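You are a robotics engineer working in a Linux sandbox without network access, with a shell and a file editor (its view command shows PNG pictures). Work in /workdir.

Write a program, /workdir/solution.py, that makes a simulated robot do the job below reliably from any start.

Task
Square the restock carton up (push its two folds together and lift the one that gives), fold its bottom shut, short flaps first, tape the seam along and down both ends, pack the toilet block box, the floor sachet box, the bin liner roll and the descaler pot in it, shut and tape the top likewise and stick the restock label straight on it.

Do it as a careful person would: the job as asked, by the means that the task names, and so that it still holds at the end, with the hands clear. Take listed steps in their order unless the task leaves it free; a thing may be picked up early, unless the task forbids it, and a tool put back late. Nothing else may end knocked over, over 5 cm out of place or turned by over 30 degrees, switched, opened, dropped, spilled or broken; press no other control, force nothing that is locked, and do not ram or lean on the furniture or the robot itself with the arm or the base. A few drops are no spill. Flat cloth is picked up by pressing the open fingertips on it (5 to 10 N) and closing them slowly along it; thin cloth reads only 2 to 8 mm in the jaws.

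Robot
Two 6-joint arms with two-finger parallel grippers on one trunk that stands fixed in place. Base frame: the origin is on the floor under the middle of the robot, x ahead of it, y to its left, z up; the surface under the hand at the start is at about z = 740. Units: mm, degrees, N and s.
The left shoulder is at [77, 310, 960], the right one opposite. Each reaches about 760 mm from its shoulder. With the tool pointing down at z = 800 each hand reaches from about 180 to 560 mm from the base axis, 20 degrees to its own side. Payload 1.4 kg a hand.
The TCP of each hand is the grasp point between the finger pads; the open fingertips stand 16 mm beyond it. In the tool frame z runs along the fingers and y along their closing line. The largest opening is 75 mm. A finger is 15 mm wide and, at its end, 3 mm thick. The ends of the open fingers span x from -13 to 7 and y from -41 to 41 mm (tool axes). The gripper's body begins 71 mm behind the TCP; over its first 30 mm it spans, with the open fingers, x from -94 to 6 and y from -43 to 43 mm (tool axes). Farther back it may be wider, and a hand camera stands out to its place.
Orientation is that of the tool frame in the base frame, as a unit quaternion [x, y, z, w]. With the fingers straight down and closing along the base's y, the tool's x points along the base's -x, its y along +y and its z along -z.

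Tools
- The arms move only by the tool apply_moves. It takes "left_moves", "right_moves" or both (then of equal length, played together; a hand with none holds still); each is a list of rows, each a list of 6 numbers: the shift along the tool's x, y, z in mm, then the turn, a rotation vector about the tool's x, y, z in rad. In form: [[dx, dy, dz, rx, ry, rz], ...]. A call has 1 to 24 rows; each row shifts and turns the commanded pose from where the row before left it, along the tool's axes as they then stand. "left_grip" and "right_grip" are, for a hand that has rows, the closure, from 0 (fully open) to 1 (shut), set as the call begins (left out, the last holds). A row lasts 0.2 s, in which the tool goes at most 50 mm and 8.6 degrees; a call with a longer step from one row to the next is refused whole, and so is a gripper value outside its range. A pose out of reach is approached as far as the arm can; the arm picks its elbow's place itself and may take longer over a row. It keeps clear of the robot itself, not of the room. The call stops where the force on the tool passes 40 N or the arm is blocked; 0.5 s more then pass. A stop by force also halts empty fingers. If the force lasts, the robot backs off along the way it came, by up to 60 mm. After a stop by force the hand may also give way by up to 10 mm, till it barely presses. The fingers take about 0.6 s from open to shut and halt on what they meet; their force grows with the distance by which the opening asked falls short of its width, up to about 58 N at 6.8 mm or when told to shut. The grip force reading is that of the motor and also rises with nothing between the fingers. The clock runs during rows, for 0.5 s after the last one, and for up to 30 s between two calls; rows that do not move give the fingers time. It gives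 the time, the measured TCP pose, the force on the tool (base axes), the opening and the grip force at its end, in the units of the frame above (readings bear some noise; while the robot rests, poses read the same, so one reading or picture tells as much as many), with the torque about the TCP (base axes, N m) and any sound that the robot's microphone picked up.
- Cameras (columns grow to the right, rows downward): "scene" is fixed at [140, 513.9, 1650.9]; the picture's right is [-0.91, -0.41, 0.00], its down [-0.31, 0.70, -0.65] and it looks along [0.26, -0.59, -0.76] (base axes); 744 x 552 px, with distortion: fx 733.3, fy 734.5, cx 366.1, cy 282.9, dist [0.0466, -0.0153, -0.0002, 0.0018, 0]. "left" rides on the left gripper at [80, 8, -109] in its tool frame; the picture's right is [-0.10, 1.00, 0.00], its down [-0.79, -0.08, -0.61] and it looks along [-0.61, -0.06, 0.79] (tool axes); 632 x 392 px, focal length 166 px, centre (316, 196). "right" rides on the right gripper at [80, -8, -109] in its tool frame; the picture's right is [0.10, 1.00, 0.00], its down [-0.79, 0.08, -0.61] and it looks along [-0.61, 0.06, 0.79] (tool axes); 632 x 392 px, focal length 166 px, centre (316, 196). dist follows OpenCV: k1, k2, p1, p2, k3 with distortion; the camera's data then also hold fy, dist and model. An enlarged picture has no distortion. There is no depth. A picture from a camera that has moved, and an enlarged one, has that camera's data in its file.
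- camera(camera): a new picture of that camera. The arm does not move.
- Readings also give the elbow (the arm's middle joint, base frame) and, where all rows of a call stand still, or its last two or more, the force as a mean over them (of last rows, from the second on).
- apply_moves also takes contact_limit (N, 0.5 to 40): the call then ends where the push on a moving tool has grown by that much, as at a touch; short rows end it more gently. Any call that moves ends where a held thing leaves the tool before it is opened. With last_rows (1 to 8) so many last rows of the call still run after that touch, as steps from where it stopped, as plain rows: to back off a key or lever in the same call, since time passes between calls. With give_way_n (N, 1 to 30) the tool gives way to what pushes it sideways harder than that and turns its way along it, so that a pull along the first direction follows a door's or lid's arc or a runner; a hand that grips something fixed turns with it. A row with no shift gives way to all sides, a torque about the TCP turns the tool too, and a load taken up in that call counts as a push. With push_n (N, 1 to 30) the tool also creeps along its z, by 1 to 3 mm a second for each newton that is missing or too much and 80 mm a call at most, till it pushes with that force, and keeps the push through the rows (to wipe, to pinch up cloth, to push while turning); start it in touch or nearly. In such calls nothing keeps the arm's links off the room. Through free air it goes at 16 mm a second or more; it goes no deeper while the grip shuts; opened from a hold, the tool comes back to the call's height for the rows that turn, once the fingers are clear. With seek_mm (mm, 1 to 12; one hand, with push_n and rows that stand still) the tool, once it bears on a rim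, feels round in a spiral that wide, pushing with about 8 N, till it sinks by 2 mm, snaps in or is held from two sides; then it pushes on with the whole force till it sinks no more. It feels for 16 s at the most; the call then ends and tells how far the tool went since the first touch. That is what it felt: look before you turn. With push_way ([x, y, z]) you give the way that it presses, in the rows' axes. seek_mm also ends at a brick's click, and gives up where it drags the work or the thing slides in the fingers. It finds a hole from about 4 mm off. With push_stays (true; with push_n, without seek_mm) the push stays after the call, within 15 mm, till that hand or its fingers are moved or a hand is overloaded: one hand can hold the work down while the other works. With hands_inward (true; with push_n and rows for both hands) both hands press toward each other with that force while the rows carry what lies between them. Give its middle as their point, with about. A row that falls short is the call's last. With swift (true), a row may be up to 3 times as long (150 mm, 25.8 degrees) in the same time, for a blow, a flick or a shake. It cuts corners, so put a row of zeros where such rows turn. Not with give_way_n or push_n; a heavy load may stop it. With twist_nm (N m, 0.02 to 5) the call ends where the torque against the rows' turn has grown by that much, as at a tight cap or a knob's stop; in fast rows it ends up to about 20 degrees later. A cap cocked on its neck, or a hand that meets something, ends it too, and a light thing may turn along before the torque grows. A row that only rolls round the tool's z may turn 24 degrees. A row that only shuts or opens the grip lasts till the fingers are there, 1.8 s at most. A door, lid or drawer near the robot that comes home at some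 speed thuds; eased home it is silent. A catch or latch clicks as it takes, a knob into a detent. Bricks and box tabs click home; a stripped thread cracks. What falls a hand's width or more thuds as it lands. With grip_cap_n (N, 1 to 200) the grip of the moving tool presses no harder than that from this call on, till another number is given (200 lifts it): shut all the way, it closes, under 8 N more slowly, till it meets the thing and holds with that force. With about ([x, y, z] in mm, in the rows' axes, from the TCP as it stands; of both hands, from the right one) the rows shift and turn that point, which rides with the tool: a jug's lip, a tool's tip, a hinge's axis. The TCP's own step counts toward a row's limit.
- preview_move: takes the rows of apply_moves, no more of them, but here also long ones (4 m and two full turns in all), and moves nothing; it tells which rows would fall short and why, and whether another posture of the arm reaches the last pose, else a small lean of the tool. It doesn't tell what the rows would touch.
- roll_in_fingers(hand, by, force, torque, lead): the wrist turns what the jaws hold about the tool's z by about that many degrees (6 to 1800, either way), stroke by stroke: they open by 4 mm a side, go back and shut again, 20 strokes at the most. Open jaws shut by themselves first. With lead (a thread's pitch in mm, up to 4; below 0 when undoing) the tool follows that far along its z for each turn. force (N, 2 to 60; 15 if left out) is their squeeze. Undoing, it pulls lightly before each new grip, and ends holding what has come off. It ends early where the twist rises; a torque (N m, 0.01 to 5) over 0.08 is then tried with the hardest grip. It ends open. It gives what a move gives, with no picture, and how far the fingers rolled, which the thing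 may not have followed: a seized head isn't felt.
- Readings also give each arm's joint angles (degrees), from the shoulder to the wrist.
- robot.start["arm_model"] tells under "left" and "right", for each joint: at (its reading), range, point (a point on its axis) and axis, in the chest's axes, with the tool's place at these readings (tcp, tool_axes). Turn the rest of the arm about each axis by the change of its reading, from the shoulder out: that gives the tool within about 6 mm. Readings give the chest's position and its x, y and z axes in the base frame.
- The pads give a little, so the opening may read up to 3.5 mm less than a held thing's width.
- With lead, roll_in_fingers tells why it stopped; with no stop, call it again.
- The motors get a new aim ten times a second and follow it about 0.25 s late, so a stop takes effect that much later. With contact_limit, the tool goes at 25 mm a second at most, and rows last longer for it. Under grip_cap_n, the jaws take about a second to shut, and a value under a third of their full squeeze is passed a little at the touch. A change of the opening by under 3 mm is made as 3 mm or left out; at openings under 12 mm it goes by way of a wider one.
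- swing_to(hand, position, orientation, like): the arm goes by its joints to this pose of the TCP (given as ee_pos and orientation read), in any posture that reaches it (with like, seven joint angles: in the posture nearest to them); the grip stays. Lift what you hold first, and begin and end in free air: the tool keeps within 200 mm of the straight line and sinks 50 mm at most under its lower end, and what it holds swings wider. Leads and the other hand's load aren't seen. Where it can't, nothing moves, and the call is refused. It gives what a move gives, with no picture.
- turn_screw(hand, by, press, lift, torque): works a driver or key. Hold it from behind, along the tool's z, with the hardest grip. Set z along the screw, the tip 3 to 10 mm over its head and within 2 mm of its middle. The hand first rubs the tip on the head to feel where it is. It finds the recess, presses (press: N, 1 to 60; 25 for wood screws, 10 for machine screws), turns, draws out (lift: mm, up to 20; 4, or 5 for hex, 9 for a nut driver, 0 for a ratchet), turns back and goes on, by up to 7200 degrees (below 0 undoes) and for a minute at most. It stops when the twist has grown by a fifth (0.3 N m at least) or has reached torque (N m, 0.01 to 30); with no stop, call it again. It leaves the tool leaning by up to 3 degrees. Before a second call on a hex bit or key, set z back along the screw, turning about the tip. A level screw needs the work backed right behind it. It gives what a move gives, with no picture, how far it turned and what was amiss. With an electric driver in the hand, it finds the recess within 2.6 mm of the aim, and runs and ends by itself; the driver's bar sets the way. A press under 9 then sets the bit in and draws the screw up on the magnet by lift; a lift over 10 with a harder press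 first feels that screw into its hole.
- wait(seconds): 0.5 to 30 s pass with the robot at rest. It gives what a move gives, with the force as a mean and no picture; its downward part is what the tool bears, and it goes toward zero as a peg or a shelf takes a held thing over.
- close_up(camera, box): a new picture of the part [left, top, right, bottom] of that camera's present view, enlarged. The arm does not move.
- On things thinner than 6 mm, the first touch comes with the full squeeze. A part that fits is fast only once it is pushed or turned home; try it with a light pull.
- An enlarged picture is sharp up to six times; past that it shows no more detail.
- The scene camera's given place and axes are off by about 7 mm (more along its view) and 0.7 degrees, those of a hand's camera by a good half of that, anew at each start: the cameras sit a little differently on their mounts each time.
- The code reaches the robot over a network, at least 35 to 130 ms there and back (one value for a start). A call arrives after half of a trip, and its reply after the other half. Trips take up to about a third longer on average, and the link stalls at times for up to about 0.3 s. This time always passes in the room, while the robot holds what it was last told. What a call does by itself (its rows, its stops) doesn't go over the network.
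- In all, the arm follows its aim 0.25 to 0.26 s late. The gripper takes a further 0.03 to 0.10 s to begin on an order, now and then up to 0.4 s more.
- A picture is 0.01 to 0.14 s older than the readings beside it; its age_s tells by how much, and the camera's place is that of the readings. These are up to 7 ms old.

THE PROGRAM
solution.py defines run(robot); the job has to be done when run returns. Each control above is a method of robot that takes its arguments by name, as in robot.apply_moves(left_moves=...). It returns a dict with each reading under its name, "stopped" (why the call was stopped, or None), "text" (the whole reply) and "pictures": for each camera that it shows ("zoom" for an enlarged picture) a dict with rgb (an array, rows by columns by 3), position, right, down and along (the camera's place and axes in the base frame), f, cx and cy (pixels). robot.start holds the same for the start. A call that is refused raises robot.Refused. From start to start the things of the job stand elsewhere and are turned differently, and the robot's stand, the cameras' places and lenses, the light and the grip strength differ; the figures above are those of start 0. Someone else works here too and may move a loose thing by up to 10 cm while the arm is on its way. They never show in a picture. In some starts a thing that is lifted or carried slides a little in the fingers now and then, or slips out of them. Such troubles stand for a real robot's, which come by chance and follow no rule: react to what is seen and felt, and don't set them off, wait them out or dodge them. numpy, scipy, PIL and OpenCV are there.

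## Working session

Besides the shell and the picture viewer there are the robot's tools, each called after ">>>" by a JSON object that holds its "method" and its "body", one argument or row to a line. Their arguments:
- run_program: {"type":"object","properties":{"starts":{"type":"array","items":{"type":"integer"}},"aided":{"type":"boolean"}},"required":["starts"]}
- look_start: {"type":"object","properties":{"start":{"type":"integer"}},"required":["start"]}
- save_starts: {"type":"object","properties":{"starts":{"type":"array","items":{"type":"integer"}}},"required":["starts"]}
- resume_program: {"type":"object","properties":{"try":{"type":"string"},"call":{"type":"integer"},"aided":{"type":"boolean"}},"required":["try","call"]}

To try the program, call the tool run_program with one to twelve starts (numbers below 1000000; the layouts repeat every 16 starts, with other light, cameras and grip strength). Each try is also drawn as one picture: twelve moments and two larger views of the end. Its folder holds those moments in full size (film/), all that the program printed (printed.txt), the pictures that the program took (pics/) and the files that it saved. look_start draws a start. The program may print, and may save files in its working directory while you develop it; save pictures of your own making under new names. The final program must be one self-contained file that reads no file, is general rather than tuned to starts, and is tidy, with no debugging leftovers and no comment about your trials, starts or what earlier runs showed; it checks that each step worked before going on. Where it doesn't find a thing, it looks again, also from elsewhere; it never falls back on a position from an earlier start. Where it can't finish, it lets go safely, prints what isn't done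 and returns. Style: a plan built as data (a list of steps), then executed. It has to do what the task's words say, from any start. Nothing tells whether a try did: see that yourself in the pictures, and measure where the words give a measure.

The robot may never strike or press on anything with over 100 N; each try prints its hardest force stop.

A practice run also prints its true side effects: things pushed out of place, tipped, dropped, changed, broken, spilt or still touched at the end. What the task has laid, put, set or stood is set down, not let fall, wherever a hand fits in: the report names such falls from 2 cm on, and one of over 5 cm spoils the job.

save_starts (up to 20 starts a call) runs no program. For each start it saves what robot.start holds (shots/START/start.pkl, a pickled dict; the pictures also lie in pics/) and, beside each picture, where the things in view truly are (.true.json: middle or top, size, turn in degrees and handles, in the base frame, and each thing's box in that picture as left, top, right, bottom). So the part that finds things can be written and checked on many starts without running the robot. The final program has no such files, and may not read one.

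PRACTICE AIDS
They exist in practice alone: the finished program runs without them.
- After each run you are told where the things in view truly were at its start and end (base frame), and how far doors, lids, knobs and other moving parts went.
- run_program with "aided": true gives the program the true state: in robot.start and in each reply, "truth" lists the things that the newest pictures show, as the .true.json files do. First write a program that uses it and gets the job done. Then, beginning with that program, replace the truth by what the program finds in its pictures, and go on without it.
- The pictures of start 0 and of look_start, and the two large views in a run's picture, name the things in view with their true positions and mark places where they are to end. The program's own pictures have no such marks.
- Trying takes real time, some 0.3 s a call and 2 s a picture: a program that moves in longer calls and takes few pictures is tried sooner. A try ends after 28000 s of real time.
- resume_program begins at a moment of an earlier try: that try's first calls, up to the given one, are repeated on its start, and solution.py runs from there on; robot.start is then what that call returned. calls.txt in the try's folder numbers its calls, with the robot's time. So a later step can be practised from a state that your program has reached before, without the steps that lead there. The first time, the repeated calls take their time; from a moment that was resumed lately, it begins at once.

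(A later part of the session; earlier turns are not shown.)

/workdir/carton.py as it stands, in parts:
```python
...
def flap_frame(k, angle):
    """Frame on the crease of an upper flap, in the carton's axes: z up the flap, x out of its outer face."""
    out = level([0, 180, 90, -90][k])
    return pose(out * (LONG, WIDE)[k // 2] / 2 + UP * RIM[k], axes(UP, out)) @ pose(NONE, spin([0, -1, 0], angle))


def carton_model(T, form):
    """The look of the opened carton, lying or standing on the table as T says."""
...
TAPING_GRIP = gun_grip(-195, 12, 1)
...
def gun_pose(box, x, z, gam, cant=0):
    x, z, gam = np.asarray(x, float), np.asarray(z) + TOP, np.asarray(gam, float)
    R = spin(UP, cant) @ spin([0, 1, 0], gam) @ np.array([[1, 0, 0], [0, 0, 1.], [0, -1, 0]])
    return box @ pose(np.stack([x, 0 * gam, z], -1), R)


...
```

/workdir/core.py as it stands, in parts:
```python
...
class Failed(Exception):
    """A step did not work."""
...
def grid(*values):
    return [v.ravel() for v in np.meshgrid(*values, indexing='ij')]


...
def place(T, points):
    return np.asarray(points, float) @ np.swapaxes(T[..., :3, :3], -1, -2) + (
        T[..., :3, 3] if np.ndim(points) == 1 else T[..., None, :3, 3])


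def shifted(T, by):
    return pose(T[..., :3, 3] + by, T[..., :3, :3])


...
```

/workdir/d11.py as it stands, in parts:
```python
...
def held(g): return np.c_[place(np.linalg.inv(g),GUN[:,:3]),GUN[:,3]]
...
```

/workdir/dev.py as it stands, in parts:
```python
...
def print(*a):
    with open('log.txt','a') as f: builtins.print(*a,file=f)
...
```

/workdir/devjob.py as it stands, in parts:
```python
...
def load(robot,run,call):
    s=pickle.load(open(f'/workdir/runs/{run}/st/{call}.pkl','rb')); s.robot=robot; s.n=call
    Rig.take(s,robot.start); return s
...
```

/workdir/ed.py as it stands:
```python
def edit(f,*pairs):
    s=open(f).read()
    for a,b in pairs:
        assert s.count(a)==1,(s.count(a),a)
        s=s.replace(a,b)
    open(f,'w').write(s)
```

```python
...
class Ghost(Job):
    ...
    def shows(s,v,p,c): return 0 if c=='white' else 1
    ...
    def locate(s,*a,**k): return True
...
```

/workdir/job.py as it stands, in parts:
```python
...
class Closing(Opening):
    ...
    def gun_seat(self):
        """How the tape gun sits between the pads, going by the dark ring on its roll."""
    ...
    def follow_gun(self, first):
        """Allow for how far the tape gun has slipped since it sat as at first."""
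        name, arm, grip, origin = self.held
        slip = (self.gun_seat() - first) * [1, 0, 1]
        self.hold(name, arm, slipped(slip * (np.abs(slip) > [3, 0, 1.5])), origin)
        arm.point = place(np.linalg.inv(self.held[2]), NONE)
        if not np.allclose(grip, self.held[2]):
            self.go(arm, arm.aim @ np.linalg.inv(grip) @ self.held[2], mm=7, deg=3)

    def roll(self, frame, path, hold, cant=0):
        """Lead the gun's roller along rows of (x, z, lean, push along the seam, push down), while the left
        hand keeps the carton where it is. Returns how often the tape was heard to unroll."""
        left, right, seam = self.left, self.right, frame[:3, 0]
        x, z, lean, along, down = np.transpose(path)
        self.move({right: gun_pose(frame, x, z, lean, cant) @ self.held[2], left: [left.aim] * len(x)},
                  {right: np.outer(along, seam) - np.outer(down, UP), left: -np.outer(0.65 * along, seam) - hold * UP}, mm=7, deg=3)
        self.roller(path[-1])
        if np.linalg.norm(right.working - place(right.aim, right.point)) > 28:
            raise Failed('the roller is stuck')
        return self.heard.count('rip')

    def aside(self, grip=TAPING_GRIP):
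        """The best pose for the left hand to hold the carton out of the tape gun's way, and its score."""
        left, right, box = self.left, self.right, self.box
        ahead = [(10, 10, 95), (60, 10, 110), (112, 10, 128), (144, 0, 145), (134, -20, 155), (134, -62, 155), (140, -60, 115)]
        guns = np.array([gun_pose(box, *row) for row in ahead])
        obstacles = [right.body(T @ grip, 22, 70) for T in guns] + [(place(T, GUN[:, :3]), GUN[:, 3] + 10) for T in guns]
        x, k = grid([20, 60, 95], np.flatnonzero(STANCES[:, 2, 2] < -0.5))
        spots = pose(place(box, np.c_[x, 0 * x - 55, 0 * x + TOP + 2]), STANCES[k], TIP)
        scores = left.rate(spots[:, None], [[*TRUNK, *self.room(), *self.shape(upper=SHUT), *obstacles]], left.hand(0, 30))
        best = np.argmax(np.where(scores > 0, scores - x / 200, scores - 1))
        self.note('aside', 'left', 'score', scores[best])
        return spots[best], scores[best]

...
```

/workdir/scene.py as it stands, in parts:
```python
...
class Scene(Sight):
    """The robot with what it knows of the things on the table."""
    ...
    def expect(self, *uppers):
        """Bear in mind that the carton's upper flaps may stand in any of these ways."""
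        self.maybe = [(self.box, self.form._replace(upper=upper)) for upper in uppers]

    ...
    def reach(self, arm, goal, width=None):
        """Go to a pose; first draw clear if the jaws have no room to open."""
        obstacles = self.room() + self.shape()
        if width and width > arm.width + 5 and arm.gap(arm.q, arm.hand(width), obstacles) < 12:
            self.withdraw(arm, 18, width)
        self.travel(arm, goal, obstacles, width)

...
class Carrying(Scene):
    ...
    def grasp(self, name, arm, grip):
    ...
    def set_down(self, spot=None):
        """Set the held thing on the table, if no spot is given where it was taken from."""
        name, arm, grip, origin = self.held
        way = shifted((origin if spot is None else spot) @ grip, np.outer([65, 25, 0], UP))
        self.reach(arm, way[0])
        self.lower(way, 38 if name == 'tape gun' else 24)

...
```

```bash
cd /workdir; python3 - <<'E'
from ed import edit
edit('job.py',
('''        """Allow for how far the tape gun has slipped since it sat as at first."""''',
 '''        """Allow for how far the tape gun has slipped since it sat as at first. Returns by how much it has turned."""'''),
('''            self.go(arm, arm.aim @ np.linalg.inv(grip) @ self.held[2], mm=7, deg=3)
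''','''            self.go(arm, arm.aim @ np.linalg.inv(grip) @ self.held[2], mm=7, deg=3)
        return abs(slip[2])

    def take_gun(self):
        """Bring the tape gun before the near end wall; if it turns in the jaws on the way, take it anew. Returns how it sat."""
        for allowed in (8, 8, 14):
            self.grasp('tape gun', self.right, TAPING_GRIP)
            seat = self.gun_seat()
            self.go(self.right, shifted(self.right.aim, 60 * UP), mm=15)
            self.reach(self.right, gun_pose(self.box, -165, -66, 80) @ TAPING_GRIP)
            if self.follow_gun(seat) < allowed:
                return seat
            self.set_down()
        raise Failed('the tape gun keeps turning in the jaws')
'''),
('''        left, right, box = self.left, self.right, self.box
        self.grasp('tape gun', right, TAPING_GRIP)
        seat = self.gun_seat()
        self.go(right, shifted(right.aim, 60 * UP), mm=15)
        self.reach(right, gun_pose(box, -165, -66, 80) @ TAPING_GRIP)
        self.follow_gun(seat)
''','''        left, right, box, seat = self.left, self.right, self.box, self.take_gun()
'''))
E
cat t6.py; cat gall.sh; cat g6.py | head -90; cat carton.py | sed -n 95,179p
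```

```text
from devjob import *
import glob
d='runs/070_start0'
j=pickle.load(open(sorted(glob.glob(d+'/st/*.pkl'))[0],'rb'))
j.sighted=lambda *a:None
for f in sorted(glob.glob(d+'/see/*.pkl'),key=lambda f:int(f.split('/')[-1][:-4])):
    s=pickle.load(open(f,'rb'))
    if s['name']!='carton' or s['Q'] is None or s['form'].upper[3]!=-14: continue
    j.at=dict(s['at']); j.form=s['form']; j.maybe=[]
    t=time.time(); ok=j.locate(s['name'],s['views'],30,12)
    print(f[-6:],ok,j.form.upper,j.form.corner,(s['T']-s['Q'])[:3,3].round(),(j.at['carton']-s['Q'])[:3,3].round(),round(time.time()-t,1))
#!/bin/bash
export OMP_NUM_THREADS=1; (python3 g6.py ${1:-99} 0 1 2 3 4 5 6 7 > v/g1.txt 2>&1 & python3 g6.py ${1:-99} 8 9 10 11 12 13 14 15 > v/g2.txt 2>&1; wait); cat v/g1.txt v/g2.txt | sed -E 's/carr:/c/g; s/pack:/p/g; s/\[(9|24)\] hold:l0.[2-9][0-9]? //g; s/\[12\] shov:b0.[4-9][0-9]? turn:l1.[0-9]+ turn:r1.[0-9]+ //'; date
from ghost import *
import time
LOUD=('make','square','lay the tape','pack','turn the','peel','lay the label','press','lay the carton','put')
def short(L,only=None):
    g=Ghost(L); o=[]; t0=time.time()
    for k,(name,f,args,_) in enumerate(PLAN):
        if not k: continue
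        g.scores=[]; e=''
        try: f(g,*args)
        except Failed as x: e=' FAILED '+str(x)+str([f.lineno for f in traceback.extract_tb(x.__traceback__)])
        loud=name.startswith(LOUD)
        s=[x for x in g.scores if x[0]!='LOW' and (loud or x[2]<.4)]; lo=[x[2] for x in g.scores if x[0]=='LOW']
        if s or e or lo: o.append(f'[{k}] '+' '.join(f'{x[0][:4]}:{x[1]}{x[2]}' for x in s)+(f' LOW{min(lo)}' if lo else '')+e)
        if e or k==only: break
    print(L,g.station,*o,f'{time.time()-t0:.0f}s',flush=True)
if __name__=='__main__':
    for L in map(int,sys.argv[2:]): short(L,int(sys.argv[1]))
def gun_pose(box, x, z, gam, cant=0):
    x, z, gam = np.asarray(x, float), np.asarray(z) + TOP, np.asarray(gam, float)
    R = spin(UP, cant) @ spin([0, 1, 0], gam) @ np.array([[1, 0, 0], [0, 0, 1.], [0, -1, 0]])
    return box @ pose(np.stack([x, 0 * gam, z], -1), R)


class Good(NamedTuple):
    size: tuple
    colour: str
    slot: tuple         # its place in the carton
    turns: tuple        # the ways in which it may lie there


GOODS = {'toilet block box': Good((100, 52, 40), 'blue', (53, -47), (0, 180)),
         'floor sachet box': Good((85, 48, 36), 'green', (-57, -47), (-10, 0, 10, 170, 180, 190)),
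         'bin liner roll': Good((120, 44, 36), 'yellow', (43, 21), (0, 180)),
         'descaler pot': Good((52, 52, 41), 'red', (-62, 22), tuple(range(0, 360, 20)))}


class Load(NamedTuple):
    balls: np.ndarray   # spheres that fill it
    width: float        # between the jaws
    squeeze: float
    weight: float
    middle: np.ndarray


def balls(length, width, height):
    x, y = grid(np.linspace(-1, 1, 4) * (length - height) / 2, np.array([-1, 1]) * (width - height) / 2)
    return np.c_[x, y, 0 * x, 0 * x + height / 2]


LOADS = {'tape gun': Load(GUN, 22, 200, 4.2, GUN_MIDDLE),
         **{name: Load(balls(*good.size), good.size[1], 25, 1.0, NONE) for name, good in GOODS.items()}}


def packet(good):
    """A printed box with a coloured stripe along one side of its top."""
    (x, y, z), colour = np.array(good.size) / 2, good.colour
    sides = np.array([[(a, b, z), (a, b, -z)] for a in (-x, x) for b in (-y, y)])
    return Model([rectangle(-x, x, -y, y, z), rectangle(-x, x, y - 15, y, z), rectangle(-x, x, -y, y, -z), *sides],
                 [(colour, filled(rectangle(-x, x, y - 15, y, z))), ('white', filled(rectangle(-x, x, -y, y - 15, z)))],
                 [block(np.eye(4), good.size)])


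def slanted(outline):
    return outline @ spin([1, 0, 0], 54).T


FOLD_A, FOLD_B, FOLD_C = 120.0, -120.0, -290.0      # along the flat carton: left fold, hinge under it, right fold
LABEL, FEEDER = rectangle(-45.5, 45.5, -57, 57, 0), rectangle(-59, 59, -33, 85, -1)
LEAFLET = slanted(rectangle(-210, 210, -164, 164, 0))
MODELS = {
    'toilet block box': packet(GOODS['toilet block box']),
    'floor sachet box': packet(GOODS['floor sachet box']),
    'bin liner roll': Model([rectangle(-59, 59, -22, 22, 0), *[np.array([(x, -14, 13), (x, 0, 18), (x, 14, 13)]) for x in (-30, 30)]],
                            [('yellow', filled(rectangle(-30, 30, -18, 18, 10))),
                             *[('dark', filled(rectangle(x, x + 28, -18, 18, 10))[::2]) for x in (-60, 32)]]),
    'descaler pot': Model([circle(0, 0, 26, 20.5)], [('red', filled(circle(0, 0, 26, 20.5))), ('red', filled(circle(0, 0, 26, 17)))]),
    'label': Model([LABEL, FEEDER[1:]], [('white', filled(LABEL)), ('dark', dotted(FEEDER[1:] * 0.92, 16)[0])]),
    'tape gun': Model([circle(-105, 59, 54, 24), circle(-105, 59, 37, 26), rectangle(-295, -175, 22.5, 44.5, 16), circle(0, 0, 12, 27)],
                      [('red', filled(circle(-105, 59, 37, 26))), ('orange', circle(-105, 59, 46, 24)),
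                       ('red', filled(rectangle(-295, -175, 22.5, 44.5, 16))), ('dark', circle(0, 0, 6, 27)[::3])]),
    'flat carton': Model([rectangle(FOLD_C, -53, -136, 136, 10), rectangle(-47, FOLD_A, -131.5, 131.5, 8)],
                         [('card', filled(rectangle(FOLD_C, FOLD_A, -134, 134, 8))),
                          ('table', dotted(rectangle(FOLD_C - 18, FOLD_A + 18, -152, 152, 0), 70)[0])]),
    'stuck label': Model([LABEL], [('white', filled(LABEL))]),
    'table': Model([rectangle(-325, 325, -600, 600, 0)], [('table', dotted(rectangle(-300, 300, -570, 570, 0), 90)[0])]),
    'leaflet': Model([LEAFLET], [('white', dotted(LEAFLET * 0.95, 50)[0]), ('table', dotted(LEAFLET[:2] - [0, 25, 0], 50)[0])])}

SOLIDS = {  # size, centre and slant of the blocks that fill each thing
    **{name: [(good.size, NONE, 0)] for name, good in GOODS.items()},
    'label': [((120, 118, 75), (0, 26, -38.5), 0), ((91, 26, 1), (0, -45, -1), 0)],
    'tape gun': [((104, 66, 50), (-105, 59, -4), 0), ((66, 104, 50), (-105, 59, -4), 0),
                 ((125, 24, 44), (-235, 33.5, -7), 0), ((64, 40, 54), (-20, 8, -2), 0)],
    'flat carton': [((410, 270, 9), (-85, 0, 2), 0)],
    'leaflet': [((424, 332, 60), (0, 0, -31), 54)],
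    'table': [((100, 3000, 2000), (385, 0, 0), 0)]}
SEARCH = {  # where a thing is sought at first: middle, heading, and how far off each may be
    'table': ((580, -260, TABLE), -15, (160, 200), 40),
    'leaflet': ((680, -300, TABLE + 132.6), -100, (240, 280), 50),
    'label': ((660, 50, LABEL_HEIGHT), -100, (180, 260), 80),
    'tape gun': ((500, -600, TABLE + 29), 0, (330, 220), 70),
    'flat carton': ((440, -150, TABLE + 2), 85, (180, 220), 70),
    **{name: ((460, 130, TABLE + good.size[2] / 2), 0, (280, 300), 180) for name, good in GOODS.items()}}
```

```bash
cd /workdir; cat > t7.py <<'E'
from devjob import *
import glob
j=pickle.load(open(sorted(glob.glob('runs/070_start0/st/*.pkl'))[0],'rb'))
j.sighted=lambda *a:None
for f in sorted(glob.glob('runs/07[01]_start*/see/*.pkl')):
    try: s=pickle.load(open(f,'rb'))
    except Exception as e: continue
    if s['name']!='carton' or s['form'].upper!=SHUT or s['form'].taped or s['T'][2,2]<.5: continue
    ang={n[15:]:round(t['now']) for n,t in s['truth'].items() if n.startswith('restock carton') and 'now' in t and 'flap' in n}
    j.at=dict(s['at']); j.form=s['form']; j.expect((90,90,90,28),(90,90,90,-20))
    ok=j.locate('carton',s['views'],30,12)
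    print(f[5:],ok,j.form.upper,[v for k,v in sorted(ang.items())])
E
export OMP_NUM_THREADS=1; timeout 500 python3 t7.py 2>&1 | tail -40
```

```text
070_start0/see/15.pkl True (90, 90, 90, 90) [89, 1, 90, 1, 90, 0, 90]
070_start0/see/51.pkl True (90, 90, 90, 90) [90, 90, 90, 89, 90, 90, 90]
070_start1/see/16.pkl True (90, 90, 90, 28) [89, 1, 90, 1, 90, 0, 90]
070_start1/see/48.pkl True (90, 90, 90, 90) [90, 90, 90, 89, 90, 90, 90]
070_start10/see/15.pkl True (90, 90, 90, 90) [89, 1, 90, 1, 90, 1, 90]
070_start12/see/15.pkl True (90, 90, 90, 90) [90, 1, 90, 90, 0, 90]
070_start12/see/41.pkl True (90, 90, 90, 90) [90, 90, 90, 88, 90, 90, 90]
070_start14/see/12.pkl True (90, 90, 90, 90) [90, 1, 90, 1, 90, -1, 90]
070_start3/see/12.pkl True (90, 90, 90, 90) [89, 0, 90, 0, 90, 0, 90]
070_start3/see/40.pkl True (90, 90, 90, 90) [90, 90, 90, 89, 90, 90, 90]
070_start9/see/14.pkl True (90, 90, 90, 90) [89, 1, 90, 0, 90, 0, 90]
071_start37/see/26.pkl True (90, 90, 90, 90) [90, 1, 90, 1, 90, 0, 90]
071_start37/see/53.pkl True (90, 90, 90, 90) [90, 90, 90, 90, 90, 90, 90]
071_start38/see/24.pkl True (90, 90, 90, 90) [89, 0, 90, 90, 0, 90]
071_start38/see/49.pkl True (90, 90, 90, 90) [90, 90, 90, 89, 90, 90, 90]
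071_start39/see/21.pkl True (90, 90, 90, 90) [89, 1, 90, 1, 90, 0, 90]
071_start39/see/25.pkl True (90, 90, 90, 90) [90, 1, 90, 1, 90, 0, 90]
071_start39/see/50.pkl True (90, 90, 90, 90) [90, 90, 90, 89, 90, 90, 90]
071_start40/see/22.pkl True (90, 90, 90, 90) [89, 1, 90, 1, 90, 0, 90]
071_start40/see/57.pkl True (90, 90, 90, 90) [90, 90, 90, 89, 90, 90, 90]
071_start42/see/25.pkl True (90, 90, 90, 90) [89, 1, 90, 0, 90, 1, 90]
071_start42/see/50.pkl True (90, 90, 90, 90) [90, 90, 90, 89, 90, 90, 90]
071_start43/see/22.pkl True (90, 90, 90, 90) [89, 1, 90, 0, 90, 0, 90]
071_start43/see/49.pkl True (90, 90, 90, 90) [90, 90, 90, 26, 90, 90, 90]
071_start47/see/23.pkl True (90, 90, 90, 90) [89, 1, 90, 90, 1, 90]
```

```bash
cd /workdir; export OMP_NUM_THREADS=1; C=2 S=1 python3 ov2.py 070_start1:16 071_start43:49 071_start43:22 070_start0:51; cat ov2.py | head -40; sed -n 1,94p carton.py
```

```text
"""ov2.py RUN:n ...: overlay of saved sightings (cyan fit, red truth)"""
from devjob import *
from vis import mont
def truth_pose(d):
    T,Q=d['T'],d['Q']
    if Q is None or d['name']!='carton': return Q
    c=[Q@pose(NONE,R) for R in [np.eye(3),spin(UP,180),spin([1,0,0],180),spin([0,1,0],180)]]
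    return max(c,key=lambda P:np.trace(P[:3,:3].T@d['guess'][:3,:3]))
def true_form(d):
    return d['form']
def overlay(d,full=0):
    ims=[]
    m=carton_model(d['guess'],d['form']) if d['name']=='carton' else MODELS[d['name']]
    for v in d['views'][:2]:
        im=v.rgb.copy()
        for T,c in((d['T'],(0,255,255)),(truth_pose(d),(255,0,0))):
            if T is None: continue
            vis=~hidden(place(np.linalg.inv(T),v.T[:3,3]),m.edges,m.blocks)
            for p in v.pixels(m.edges[vis],T): cv2.circle(im,(int(p[0]),int(p[1])),1,c,-1)
        im[v.open==0]//=2
        ims+=[im]+[np.uint8(np.linalg.norm(v.edges,axis=-1).clip(0,1)*255)[...,None].repeat(3,-1)]*full
    return ims
def get(a):
    r,n=a.split(':'); r=r if '_' in r else sorted(x for x in os.listdir('runs') if x.endswith('_start'+r))[-1]
    return pickle.load(open(f'runs/{r}/see/{n}.pkl','rb'))
if __name__=='__main__':
    ims=[]
    for a in sys.argv[1:]: ims+=overlay(get(a),int(os.environ.get('E',0)))
    mont(ims,int(os.environ.get('C',2)),'v/a.png',float(os.environ.get('S',1)))
from sight import *
from typing import Callable, NamedTuple
# ---------------------------------------------------------------- the carton
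LONG, WIDE, FLAP, BOARD, TOP = 240.0, 170.0, 85.0, 4.0, 53.0
INSIDE = -44.0
UPRIGHT, ON_FLAPS = TABLE + TOP, TABLE + 136      # heights of its middle
STATION = np.array([445, -130])     # where both arms work best on it
FOLDING, TAPING, TURNING, PACKING = 75, 112, 80, 77      # its seam's turns from the line to the right shoulder
LABEL_PLACE = pose([0, 14, TOP + 3], spin(UP, 180))
STRAIGHT, SHUT, SPREAD = (0, 0, 0, 0), (90, 90, 90, 90), -14
TABLE_TOP = np.array([325.0, 600.0])
RIM = (46.5, 46.5, 51.0, 51.0)      # creases of the flaps, from the middle of the walls


class Form(NamedTuple):
    """How the opened carton is folded. Flap angles (0 straight, 90 shut) go in the order +x, -x, +y, -y."""
    upper: tuple = STRAIGHT
    lower: tuple = STRAIGHT
    corner: float = 90
    taped: bool = False


NARROWEST, WIDEST = Form((2, 2, 0, -7), SHUT), Form((-4, -4, -23, -25), SHUT)      # while it is packed


def carton(T, form):
    """The opened carton as blocks. T lies in its middle, x along the seam, z toward the upper flaps."""
    blocks = []
    for k, out in enumerate(level(np.array([form.corner - 90, form.corner + 90, 90, -90]))):
        middle = (-1) ** k * (level(0) * LONG if k < 2 else level(form.corner) * WIDE) / 2
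        length = WIDE if k < 2 else LONG
        blocks.append(block(T @ pose(middle, axes(UP, out)), (BOARD, length + BOARD, 2 * RIM[k])))
        for way, angle in ((UP, form.upper[k]), (-UP, form.lower[k])):
            along = cos(angle) * way - sin(angle) * out
            frame = pose(middle + way * RIM[k], axes(along, cos(angle) * out + sin(angle) * way))
            blocks.append(block(T @ frame, (BOARD, length - 6, FLAP), UP * FLAP / 2))
    return blocks


def flap_frame(k, angle):
    """Frame on the crease of an upper flap, in the carton's axes: z up the flap, x out of its outer face."""
    out = level([0, 180, 90, -90][k])
    return pose(out * (LONG, WIDE)[k // 2] / 2 + UP * RIM[k], axes(UP, out)) @ pose(NONE, spin([0, -1, 0], angle))


def carton_model(T, form):
    """The look of the opened carton, lying or standing on the table as T says."""
    blocks, lines, paint = carton(np.eye(4), form), [], []
    bends = np.transpose([STRAIGHT, form.upper, form.lower]).ravel()
    for k, (centre, R, (x, y, z)) in enumerate(blocks):
        inner, outer = (centre + rectangle(-y, y, -z, z, side * x)[:, [2, 0, 1]] @ R.T for side in (-1, 1))
        lines += [outer if bends[k] > 20 else outer[1:], inner[1:]] if k % 3 else [outer[1:3], outer[3:], inner[1:3]]
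        paint += [('card', filled(face)[::2]) for face in ((outer, inner) if k % 3 == 1 else (outer,))]
    x, y = grid(*[np.arange(-210, 211, 35)] * 2)
    ground = place(np.linalg.inv(T), np.c_[T[0, 3] + x, T[1, 3] + y, 0 * x + TABLE])
    paint.append(('table', ground[clearance(ground[:, None], 0, blocks) < 110][::2]))
    if form.taped:
        paint = [(colour, points[(np.abs(points[:, 1]) > 30) | (points[:, 2] < -20)]) for colour, points in paint]
        lines, paint = lines + [TAPE], paint + [('orange', filled(TAPE))]
    return Model(lines, paint, blocks)


def variants(form, doubt):
    """The ways in which a carton may truly stand, as walls and spread flaps spring back unevenly."""
    corners = [90] if form.corner == 90 else [88, 82, 76] + [68, 60] * (form.corner < 70 or doubt > 100)
    uppers = {tuple(np.where(np.equal(form.upper, SPREAD), (0, 0, *pair), form.upper)) for pair in ((-2, -21), (-14, -14), (-23, -25), (-24, -7))}
    return [form._replace(upper=upper, corner=corner) for upper in uppers for corner in corners]


TAPE = rectangle(-122, 122, -24, 24, TOP + 0.5)
FLOOR = block(pose([500, 0, TABLE - 500]), (3000, 3000, 1000))
GUN = np.array([(0, 0, c, 12) for c in (-17, 0, 17)] + [(-12, 22, c, 7) for c in (-20, 20)]
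               + [(a, b, c, 14) for a, b in ((-25, 8), (-50, 14)) for c in (-15, 15)]
               + [(-105 + 25 * cos(t), 59 + 25 * sin(t), 0, 33) for t in range(0, 360, 60)]
               + [(a, 33.5, 0, 18) for a in (-175, -200, -225, -255, -280)], float)
HANDLE = np.array([-235, 33.5, 0])
GUN_MIDDLE = np.array([-130, 45, 0])
GUN_RING = np.array([-105, 59, 26]) + 37 * level(np.arange(95, 266, 4))      # the part of it that the holding hand sees


def gun_grip(along, lean, flip):
    """The tool on the handle, in the gun's frame (x to the roller, y to the roll's side); flip 1 has the camera ahead."""
    return pose([along, HANDLE[1], 0], axes([sin(lean), 0, -cos(lean)], [flip, 0, 0]))


TAPING_GRIP = gun_grip(-195, 12, 1)


def slipped(slips):
    """The taping grip after the gun has slid ahead and aside (mm) and pivoted (degrees) between the pads."""
    pivot = TAPING_GRIP[:3, 3]
    return np.linalg.inv(pose(pivot + slips * [1, 1, 0], spin([0, 1, 0], slips[..., 2]), pivot)) @ TAPING_GRIP
```

View /workdir/v/a.png

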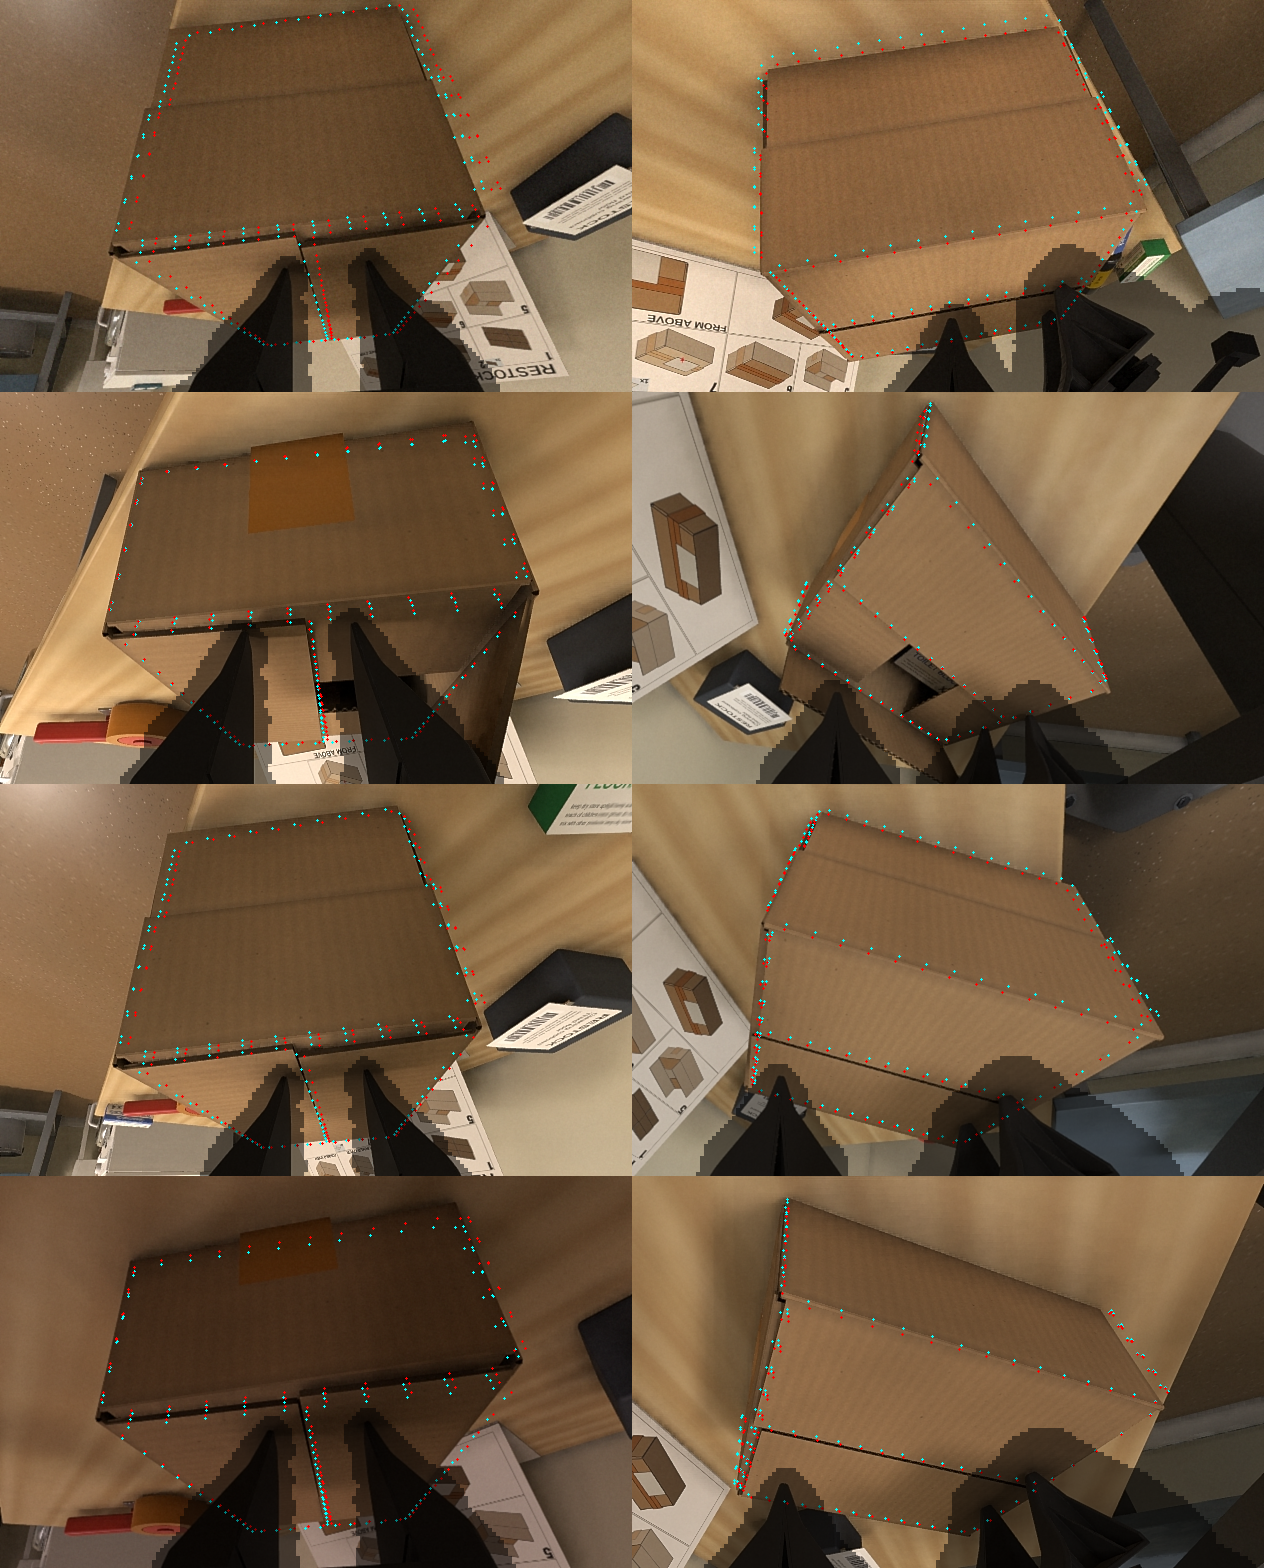

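```bash
cd /workdir; cat > t7.py <<'E'
from devjob import *
import glob
for f in sorted(glob.glob('runs/07[01]_start*/see/*.pkl')):
    try: s=pickle.load(open(f,'rb'))
    except Exception as e: continue
    if s['name']!='carton' or s['form'].upper!=SHUT or s['form'].taped or s['T'][2,2]<.5: continue
    ang={n[15:]:round(t['now']) for n,t in s['truth'].items() if n.startswith('restock carton') and 'now' in t and 'flap' in n}
    y,r=grid(np.arange(-110,111,10),np.arange(25,81,8))
    out=[]
    for a in (0,28,45):
        P=place(s['T']@flap_frame(3,a),np.c_[0*y,y,r]); out.append(Scene.shows(s['views'][:1],P,'card'))
    m=carton_model(s['T'],s['form']._replace(upper=(90,90,90,28)))
    print(f[5:],(np.array(out)*100).round(),[v for k,v in sorted(ang.items())][3])
E
export OMP_NUM_THREADS=1; timeout 500 python3 t7.py 2>&1 | tail -40; sed -n 1,200p sight.py
```

```text
070_start0/see/15.pkl [10.  5.  0.] 1
070_start0/see/51.pkl [2. 5. 5.] 89
070_start1/see/16.pkl [ 5.  2. 25.] 1
070_start1/see/48.pkl [17. 10.  0.] 89
070_start10/see/15.pkl [ 0.  2. 22.] 1
070_start12/see/15.pkl [ 0.  0. 30.] 90
070_start12/see/41.pkl [2. 2. 0.] 88
070_start14/see/12.pkl [ 5.  0. 27.] 1
070_start3/see/12.pkl [12. 12. 30.] 0
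070_start3/see/40.pkl [12.  5.  2.] 89
070_start9/see/14.pkl [0. 0. 0.] 0
071_start37/see/26.pkl [ 2.  0. 30.] 1
071_start37/see/53.pkl [0. 0. 2.] 90
071_start38/see/24.pkl [7. 0. 7.] 90
071_start38/see/49.pkl [ 2.  7. 12.] 89
071_start39/see/21.pkl [10.  0. 35.] 1
071_start39/see/25.pkl [ 5.  0. 32.] 1
071_start39/see/50.pkl [21.  0.  2.] 89
071_start40/see/22.pkl [ 7.  2. 30.] 1
071_start40/see/57.pkl [ 0.  5. 17.] 89
071_start42/see/25.pkl [ 0.  0. 30.] 0
071_start42/see/50.pkl [0. 0. 2.] 89
071_start43/see/22.pkl [12.  5. 30.] 0
071_start43/see/49.pkl [17. 30. 35.] 26
071_start47/see/23.pkl [12.  0. 20.] 90
from core import *
from functools import cached_property
# ---------------------------------------------------------------- pictures and self-calibration

ARM_DOUBT = np.r_[[3.0] * 6, [4] * 3, 3, 2.5, 5, [0.006] * 3]   # joint zeros, fingertips, camera mount
VIEW_DOUBT = np.r_[[0.4] * 3, [0.0025] * 3]                     # play in the joints
SLACK = np.r_[[2.0] * 3, [0.007] * 3]                           # how far a camera may be off after calibration
PICTURE = np.array([632.0, 392.0])
LABEL_HEIGHT = TABLE + 75
MIDWAY = np.array([0.0, 15, 116, 49, 90, 0])                    # a posture in the middle of an arm's space
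SURVEY = np.array([(-5, 15, 75, 70, 122, -100), (-25, -5, 82, 74, 115, -100), (-23, -5, 70, 70, 55, -30),
                   (-6, -30, 93, 56, 67, -61), (-15, -40, 138, 42, 43, -77), (-7, -44, 158, -10, 74, -60),
                   (52, -21, 159, 20, 131, -96), (28, 8, 128, 16, 110, -106), (24, 24, 91, 58, 97, -99),
                   (21, 20, 49, 72, 87, 43), (17, -12, 107, 15, 74, 94), (6, 1, 152, 7, 26, 106)], float)


def covered(rays, centres, radii):
    """Which unit rays from a camera meet one of these spheres, given in its frame."""
    far = np.linalg.norm(centres, axis=1)
    ahead = far > radii + 25
    return (rays @ centres[ahead].T > np.sqrt(far[ahead] ** 2 - radii[ahead] ** 2)).any(-1)


class View:
    """A picture from a hand's camera. It follows the arm's calibration."""

    def __init__(self, picture, arm, arms):
        self.arm, self.read, self.rgb, self.f = arm, arm.read, picture['rgb'], picture['f']
        self.middle = np.array([picture['cx'], picture['cy']]) - 0.5
        given = pose(np.array(picture['position']), axes(picture['along'], picture['right']))
        self.mount = np.linalg.inv(arm.tool(arm.read, true=False)) @ given
        self.open = self.past(arms)

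    @property
    def T(self):
        return self.arm.tool(self.read + self.arm.offset) @ self.arm.lens @ self.mount

    def past(self, arms):
        """Mask of the pixels that no part of the robot covers."""
        height, width = self.rgb.shape[:2]
        rays = unit(self.rays(np.dstack(np.meshgrid(np.arange(2, width, 4), np.arange(2, height, 4)))))
        robot = np.zeros(rays.shape[:2], bool)
        for arm in arms:
            centres, radii = arm.spheres(arm.q, arm.hand())
            robot |= covered(rays, place(np.linalg.inv(self.T), centres), radii + (4 if arm is self.arm else 20))
        robot = ndimage.binary_dilation(robot, iterations=2)
        return cv2.resize(np.uint8(~robot), (width, height), interpolation=cv2.INTER_NEAREST)

    def rays(self, pixels):
        return np.concatenate([(pixels - self.middle) / self.f, np.ones_like(pixels[..., :1])], -1)

    def pixels(self, points, frame=np.eye(4)):
        """Where points, given in one frame or in each of many, show in the picture."""
        lens = np.array([[self.f, 0, self.middle[0]], [0, self.f, self.middle[1]], [0, 0, 1]])
        P = np.float32(lens @ np.linalg.inv(self.T)[:3] @ frame)
        rays = np.float32(points) @ np.swapaxes(P[..., :3], -1, -2) + P[..., None, :, 3]
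        return (rays[..., :2] / rays[..., 2:].clip(1e-3)).clip(-999, 9999)

    @cached_property
    def colours(self):
        """For each pixel, the number of the likeliest colour."""
        tint = tints(cv2.GaussianBlur(self.rgb, (3, 3), 0.7)) - np.float32(self.arm.tint)
        odd = [(((tint - c[:3]) / c[3:]) ** 2).sum(-1) for c in np.float32(list(COLOURS.values()))]
        return np.uint8(np.argmin(odd + [np.full_like(odd[0], 14)], axis=0))

    @cached_property
    def edges(self):
        """For each pixel, the cosine and sine of twice the angle across an edge, scaled by how marked that is."""
        logs = cv2.GaussianBlur(np.log(self.rgb + np.float32(12)), (0, 0), 0.6)
        x, y = (cv2.Sobel(logs, -1, *way, scale=0.125) for way in ((1, 0), (0, 1)))
        strength = (x * x + y * y).sum(-1, keepdims=True)
        around = cv2.GaussianBlur(strength, (0, 0), 1.5)[..., None]
        return np.dstack([(x * x - y * y).sum(-1), (2 * x * y).sum(-1)]) / (0.4 * strength + around + 0.0015)

    def grain(self, blur):
        return cv2.GaussianBlur(self.edges, (0, 0), blur + 0.3) * np.hypot(1, blur / 1.2)

    def drape(self, surface, *layers):
        """Layers of this picture as they lie on a grid of points."""
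        where = self.pixels(surface)
        return [cv2.remap(layer, where, None, cv2.INTER_LINEAR) for layer in layers]


def surfaces():
    """Grids of points near which print can be expected: just over the table, and on a slope behind it."""
    x, y = np.mgrid[860:200:-1.2, 480:-560:-1.2]
    yield np.dstack([x, y, 0 * x + TABLE + 35])
    rise, turn = np.mgrid[380:0:-1.2, 40:-110:-0.1]
    yield level(turn) * (690 + 0.48 * rise[..., None]) + UP * (TABLE + 0.88 * rise[..., None])


def features(view, surface):
    """Pixels, rough places and descriptors of the marks that a view shows when draped over a surface."""
    grey, known = view.drape(surface, cv2.cvtColor(view.rgb, cv2.COLOR_RGB2GRAY), view.open)
    keys, looks = cv2.SIFT_create(1200, contrastThreshold=0.02).detectAndCompute(grey, cv2.erode(known, np.ones((9, 9))))
    if len(keys) < 8:
        return np.zeros((0, 2)), np.zeros((0, 3)), np.zeros((0, 128))
    cells = np.array([key.pt[::-1] for key in keys]).T
    places = np.stack([ndimage.map_coordinates(surface[..., k], cells, order=1) for k in range(3)], -1)
    return view.pixels(places), places, np.sqrt(looks / looks.sum(1, keepdims=True))


def matches(one, other):
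    """Pairs of features that look alike and agree, plane by plane, with a homography."""
    if not len(one[0]) or not len(other[0]):
        return
    alike = one[2] @ other[2].T * (spatial.distance.cdist(one[1], other[1]) < 160)
    second, first = -np.sort(-alike, axis=1)[:, 1::-1].T
    b = alike.argmax(1)
    a = np.flatnonzero((1 - first < 0.52 * (1 - second)) & (alike.argmax(0)[b] == np.arange(len(b))))
    while len(a) >= 7:
        agree = cv2.findHomography(one[0][a], other[0][b[a]], cv2.RANSAC, 2.0)[1].ravel() > 0
        if agree.sum() < 7:
            break
        yield from zip(a[agree], b[a[agree]])
        a = a[~agree]


def sightings(views):
    """For each sighting of a mark that three views or more show: view, mark and pixel; and the marks' rough places."""
    found, pairs = [], []
    for surface in surfaces():
        batch = [features(view, surface) for view in views]
        firsts = sum(len(f[0]) for f in found) + np.cumsum([0] + [len(f[0]) for f in batch])
        pairs += [(firsts[i] + a, firsts[k] + b) for i in range(len(views)) for k in range(i)
                  for a, b in matches(batch[i], batch[k])]
        found += batch
    if len(pairs) < 300:
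        raise Failed('too few marks are in view to calibrate the arms')
    pixels, places = (np.concatenate([f[k] for f in found]) for k in (0, 1))
    seen_in = np.concatenate([np.full(len(f[0]), k % len(views)) for k, f in enumerate(found)])
    links = sparse.coo_matrix((np.ones(len(pairs)), np.transpose(pairs)), (len(pixels),) * 2)
    marks = sparse.csgraph.connected_components(links, directed=False)[1]
    kept = np.bincount(marks)[marks] >= 3
    _, first, marks = np.unique(marks[kept], return_index=True, return_inverse=True)
    return seen_in[kept], marks, pixels[kept], places[kept][first]


def calibrate(arms, views):
    """Find each arm's joint zeros, shoulder place and camera mount, so that all views agree on where the
    marks in them lie (bundle adjustment). Returns the median miss in pixels."""
    seen_in, marks, pixels, places = sightings(views)
    owner = np.array([arms.index(view.arm) for view in views])
    reads, mounts, middles, focals = (np.array([getattr(view, name) for view in views])
                                      for name in ('read', 'mount', 'middle', 'f'))

    def base(arm, errors):
        return errors[..., 6:9] + (arm.tool(MIDWAY, False) - arm.tool(MIDWAY + errors[..., :6], False))[..., :3, 3]

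    def cameras(own):
        errors = own[:, :15] * ARM_DOUBT
        tools = np.array([shifted(arm.tool(reads + errors[:, :6], False), base(arm, errors)) for arm in arms])
        T = tools[owner, np.arange(len(views))] @ motion(errors[:, 9:]) @ mounts @ motion(own[:, 15:] * VIEW_DOUBT)
        return np.linalg.inv(T)[seen_in]

    def misses(T, moved):
        local = (T[:, :3, :3] @ (places + 500 * moved)[marks, :, None])[..., 0] + T[:, :3, 3]
        return middles[seen_in] + focals[seen_in, None] * local[:, :2] / local[:, 2:].clip(30) - pixels

    of_view = np.c_[15 * owner[:, None] + np.arange(15), 30 + np.arange(6 * len(views)).reshape(-1, 6)]
    of_mark = 30 + 6 * len(views) + np.arange(places.size).reshape(-1, 3)
    columns = np.repeat(np.c_[of_view[seen_in], of_mark[marks]], 2, axis=0)
    x = np.zeros(of_mark.max() + 1)
    for scale in np.r_[np.geomspace(40, 0.7, 10), [0.7] * 6]:
        own, moved = x[of_view], x[of_mark]
        T = cameras(own)
        miss = misses(T, moved)
        nudged = [misses(cameras(own + e), moved) for e in 1e-4 * np.eye(21)] + [misses(T, moved + e) for e in 1e-4 * np.eye(3)]
        weight = 1 / np.sqrt(scale ** 2 + (miss ** 2).sum(1, keepdims=True))
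        slopes = np.stack([(n - miss) * weight / 1e-4 for n in nudged], -1)
        J = sparse.csr_matrix((slopes.ravel(), columns.ravel(), np.arange(len(columns) + 1) * 24), (len(columns), len(x)))
        order = np.arange(len(x))[::-1]
        normal = (J.T @ J + sparse.identity(len(x))).tocsc()[order][:, order]
        x -= sparse.linalg.spsolve(normal, (J.T @ (miss * weight).ravel() + x * (np.arange(len(x)) < of_mark.min()))[order], permc_spec='NATURAL')[order]
    heights = (places + 500 * x[of_mark])[:, 2]
    trials = LABEL_HEIGHT + np.arange(-22, 22, 0.25)
    label = trials[np.exp(-(heights[:, None] - trials) ** 2 / 3).sum(0).argmax()]
    for arm, errors in zip(arms, x[:30].reshape(2, 15) * ARM_DOUBT):
        arm.offset, arm.base, arm.lens = errors[:6], base(arm, errors) + UP * (LABEL_HEIGHT - label), motion(errors[9:])
    return np.median(np.linalg.norm(miss, axis=1))


# ---------------------------------------------------------------- finding things

COLOURS = {  # log of red/green, blue/green and brightness, less the table's; then their spreads
    'table': (0, 0, 0, 0.02, 0.05, 0.3), 'card': (0.06, -0.01, -0.3, 0.03, 0.06, 0.45),
    'white': (-0.15, 0.29, 0.3, 0.07, 0.12, 0.3), 'dark': (-0.13, 0.26, -0.9, 0.1, 0.15, 0.35),
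    'blue': (-0.45, 0.9, -0.3, 0.25, 0.3, 0.5), 'green': (-0.7, -0.1, -0.3, 0.25, 0.2, 0.5),
    'yellow': (0.06, -1.2, -0.3, 0.07, 0.4, 0.4), 'red': (0.87, 0.15, -0.5, 0.2, 0.15, 0.4),
    'orange': (0.26, -0.42, -0.35, 0.07, 0.15, 0.4)}


def tints(rgb):
    return np.log(rgb + np.float32(6)) @ np.float32([[1, 0, 1 / 3], [-1, -1, 1 / 3], [0, 1, 1 / 3]])


def table_tint(views):
    """The table's colour as one camera renders it."""
    x, y = np.mgrid[300:660:8.0, -500:300:8.0]
    layers = [view.drape(np.dstack([x, y, 0 * x + TABLE]), view.rgb, view.open) for view in views]
```

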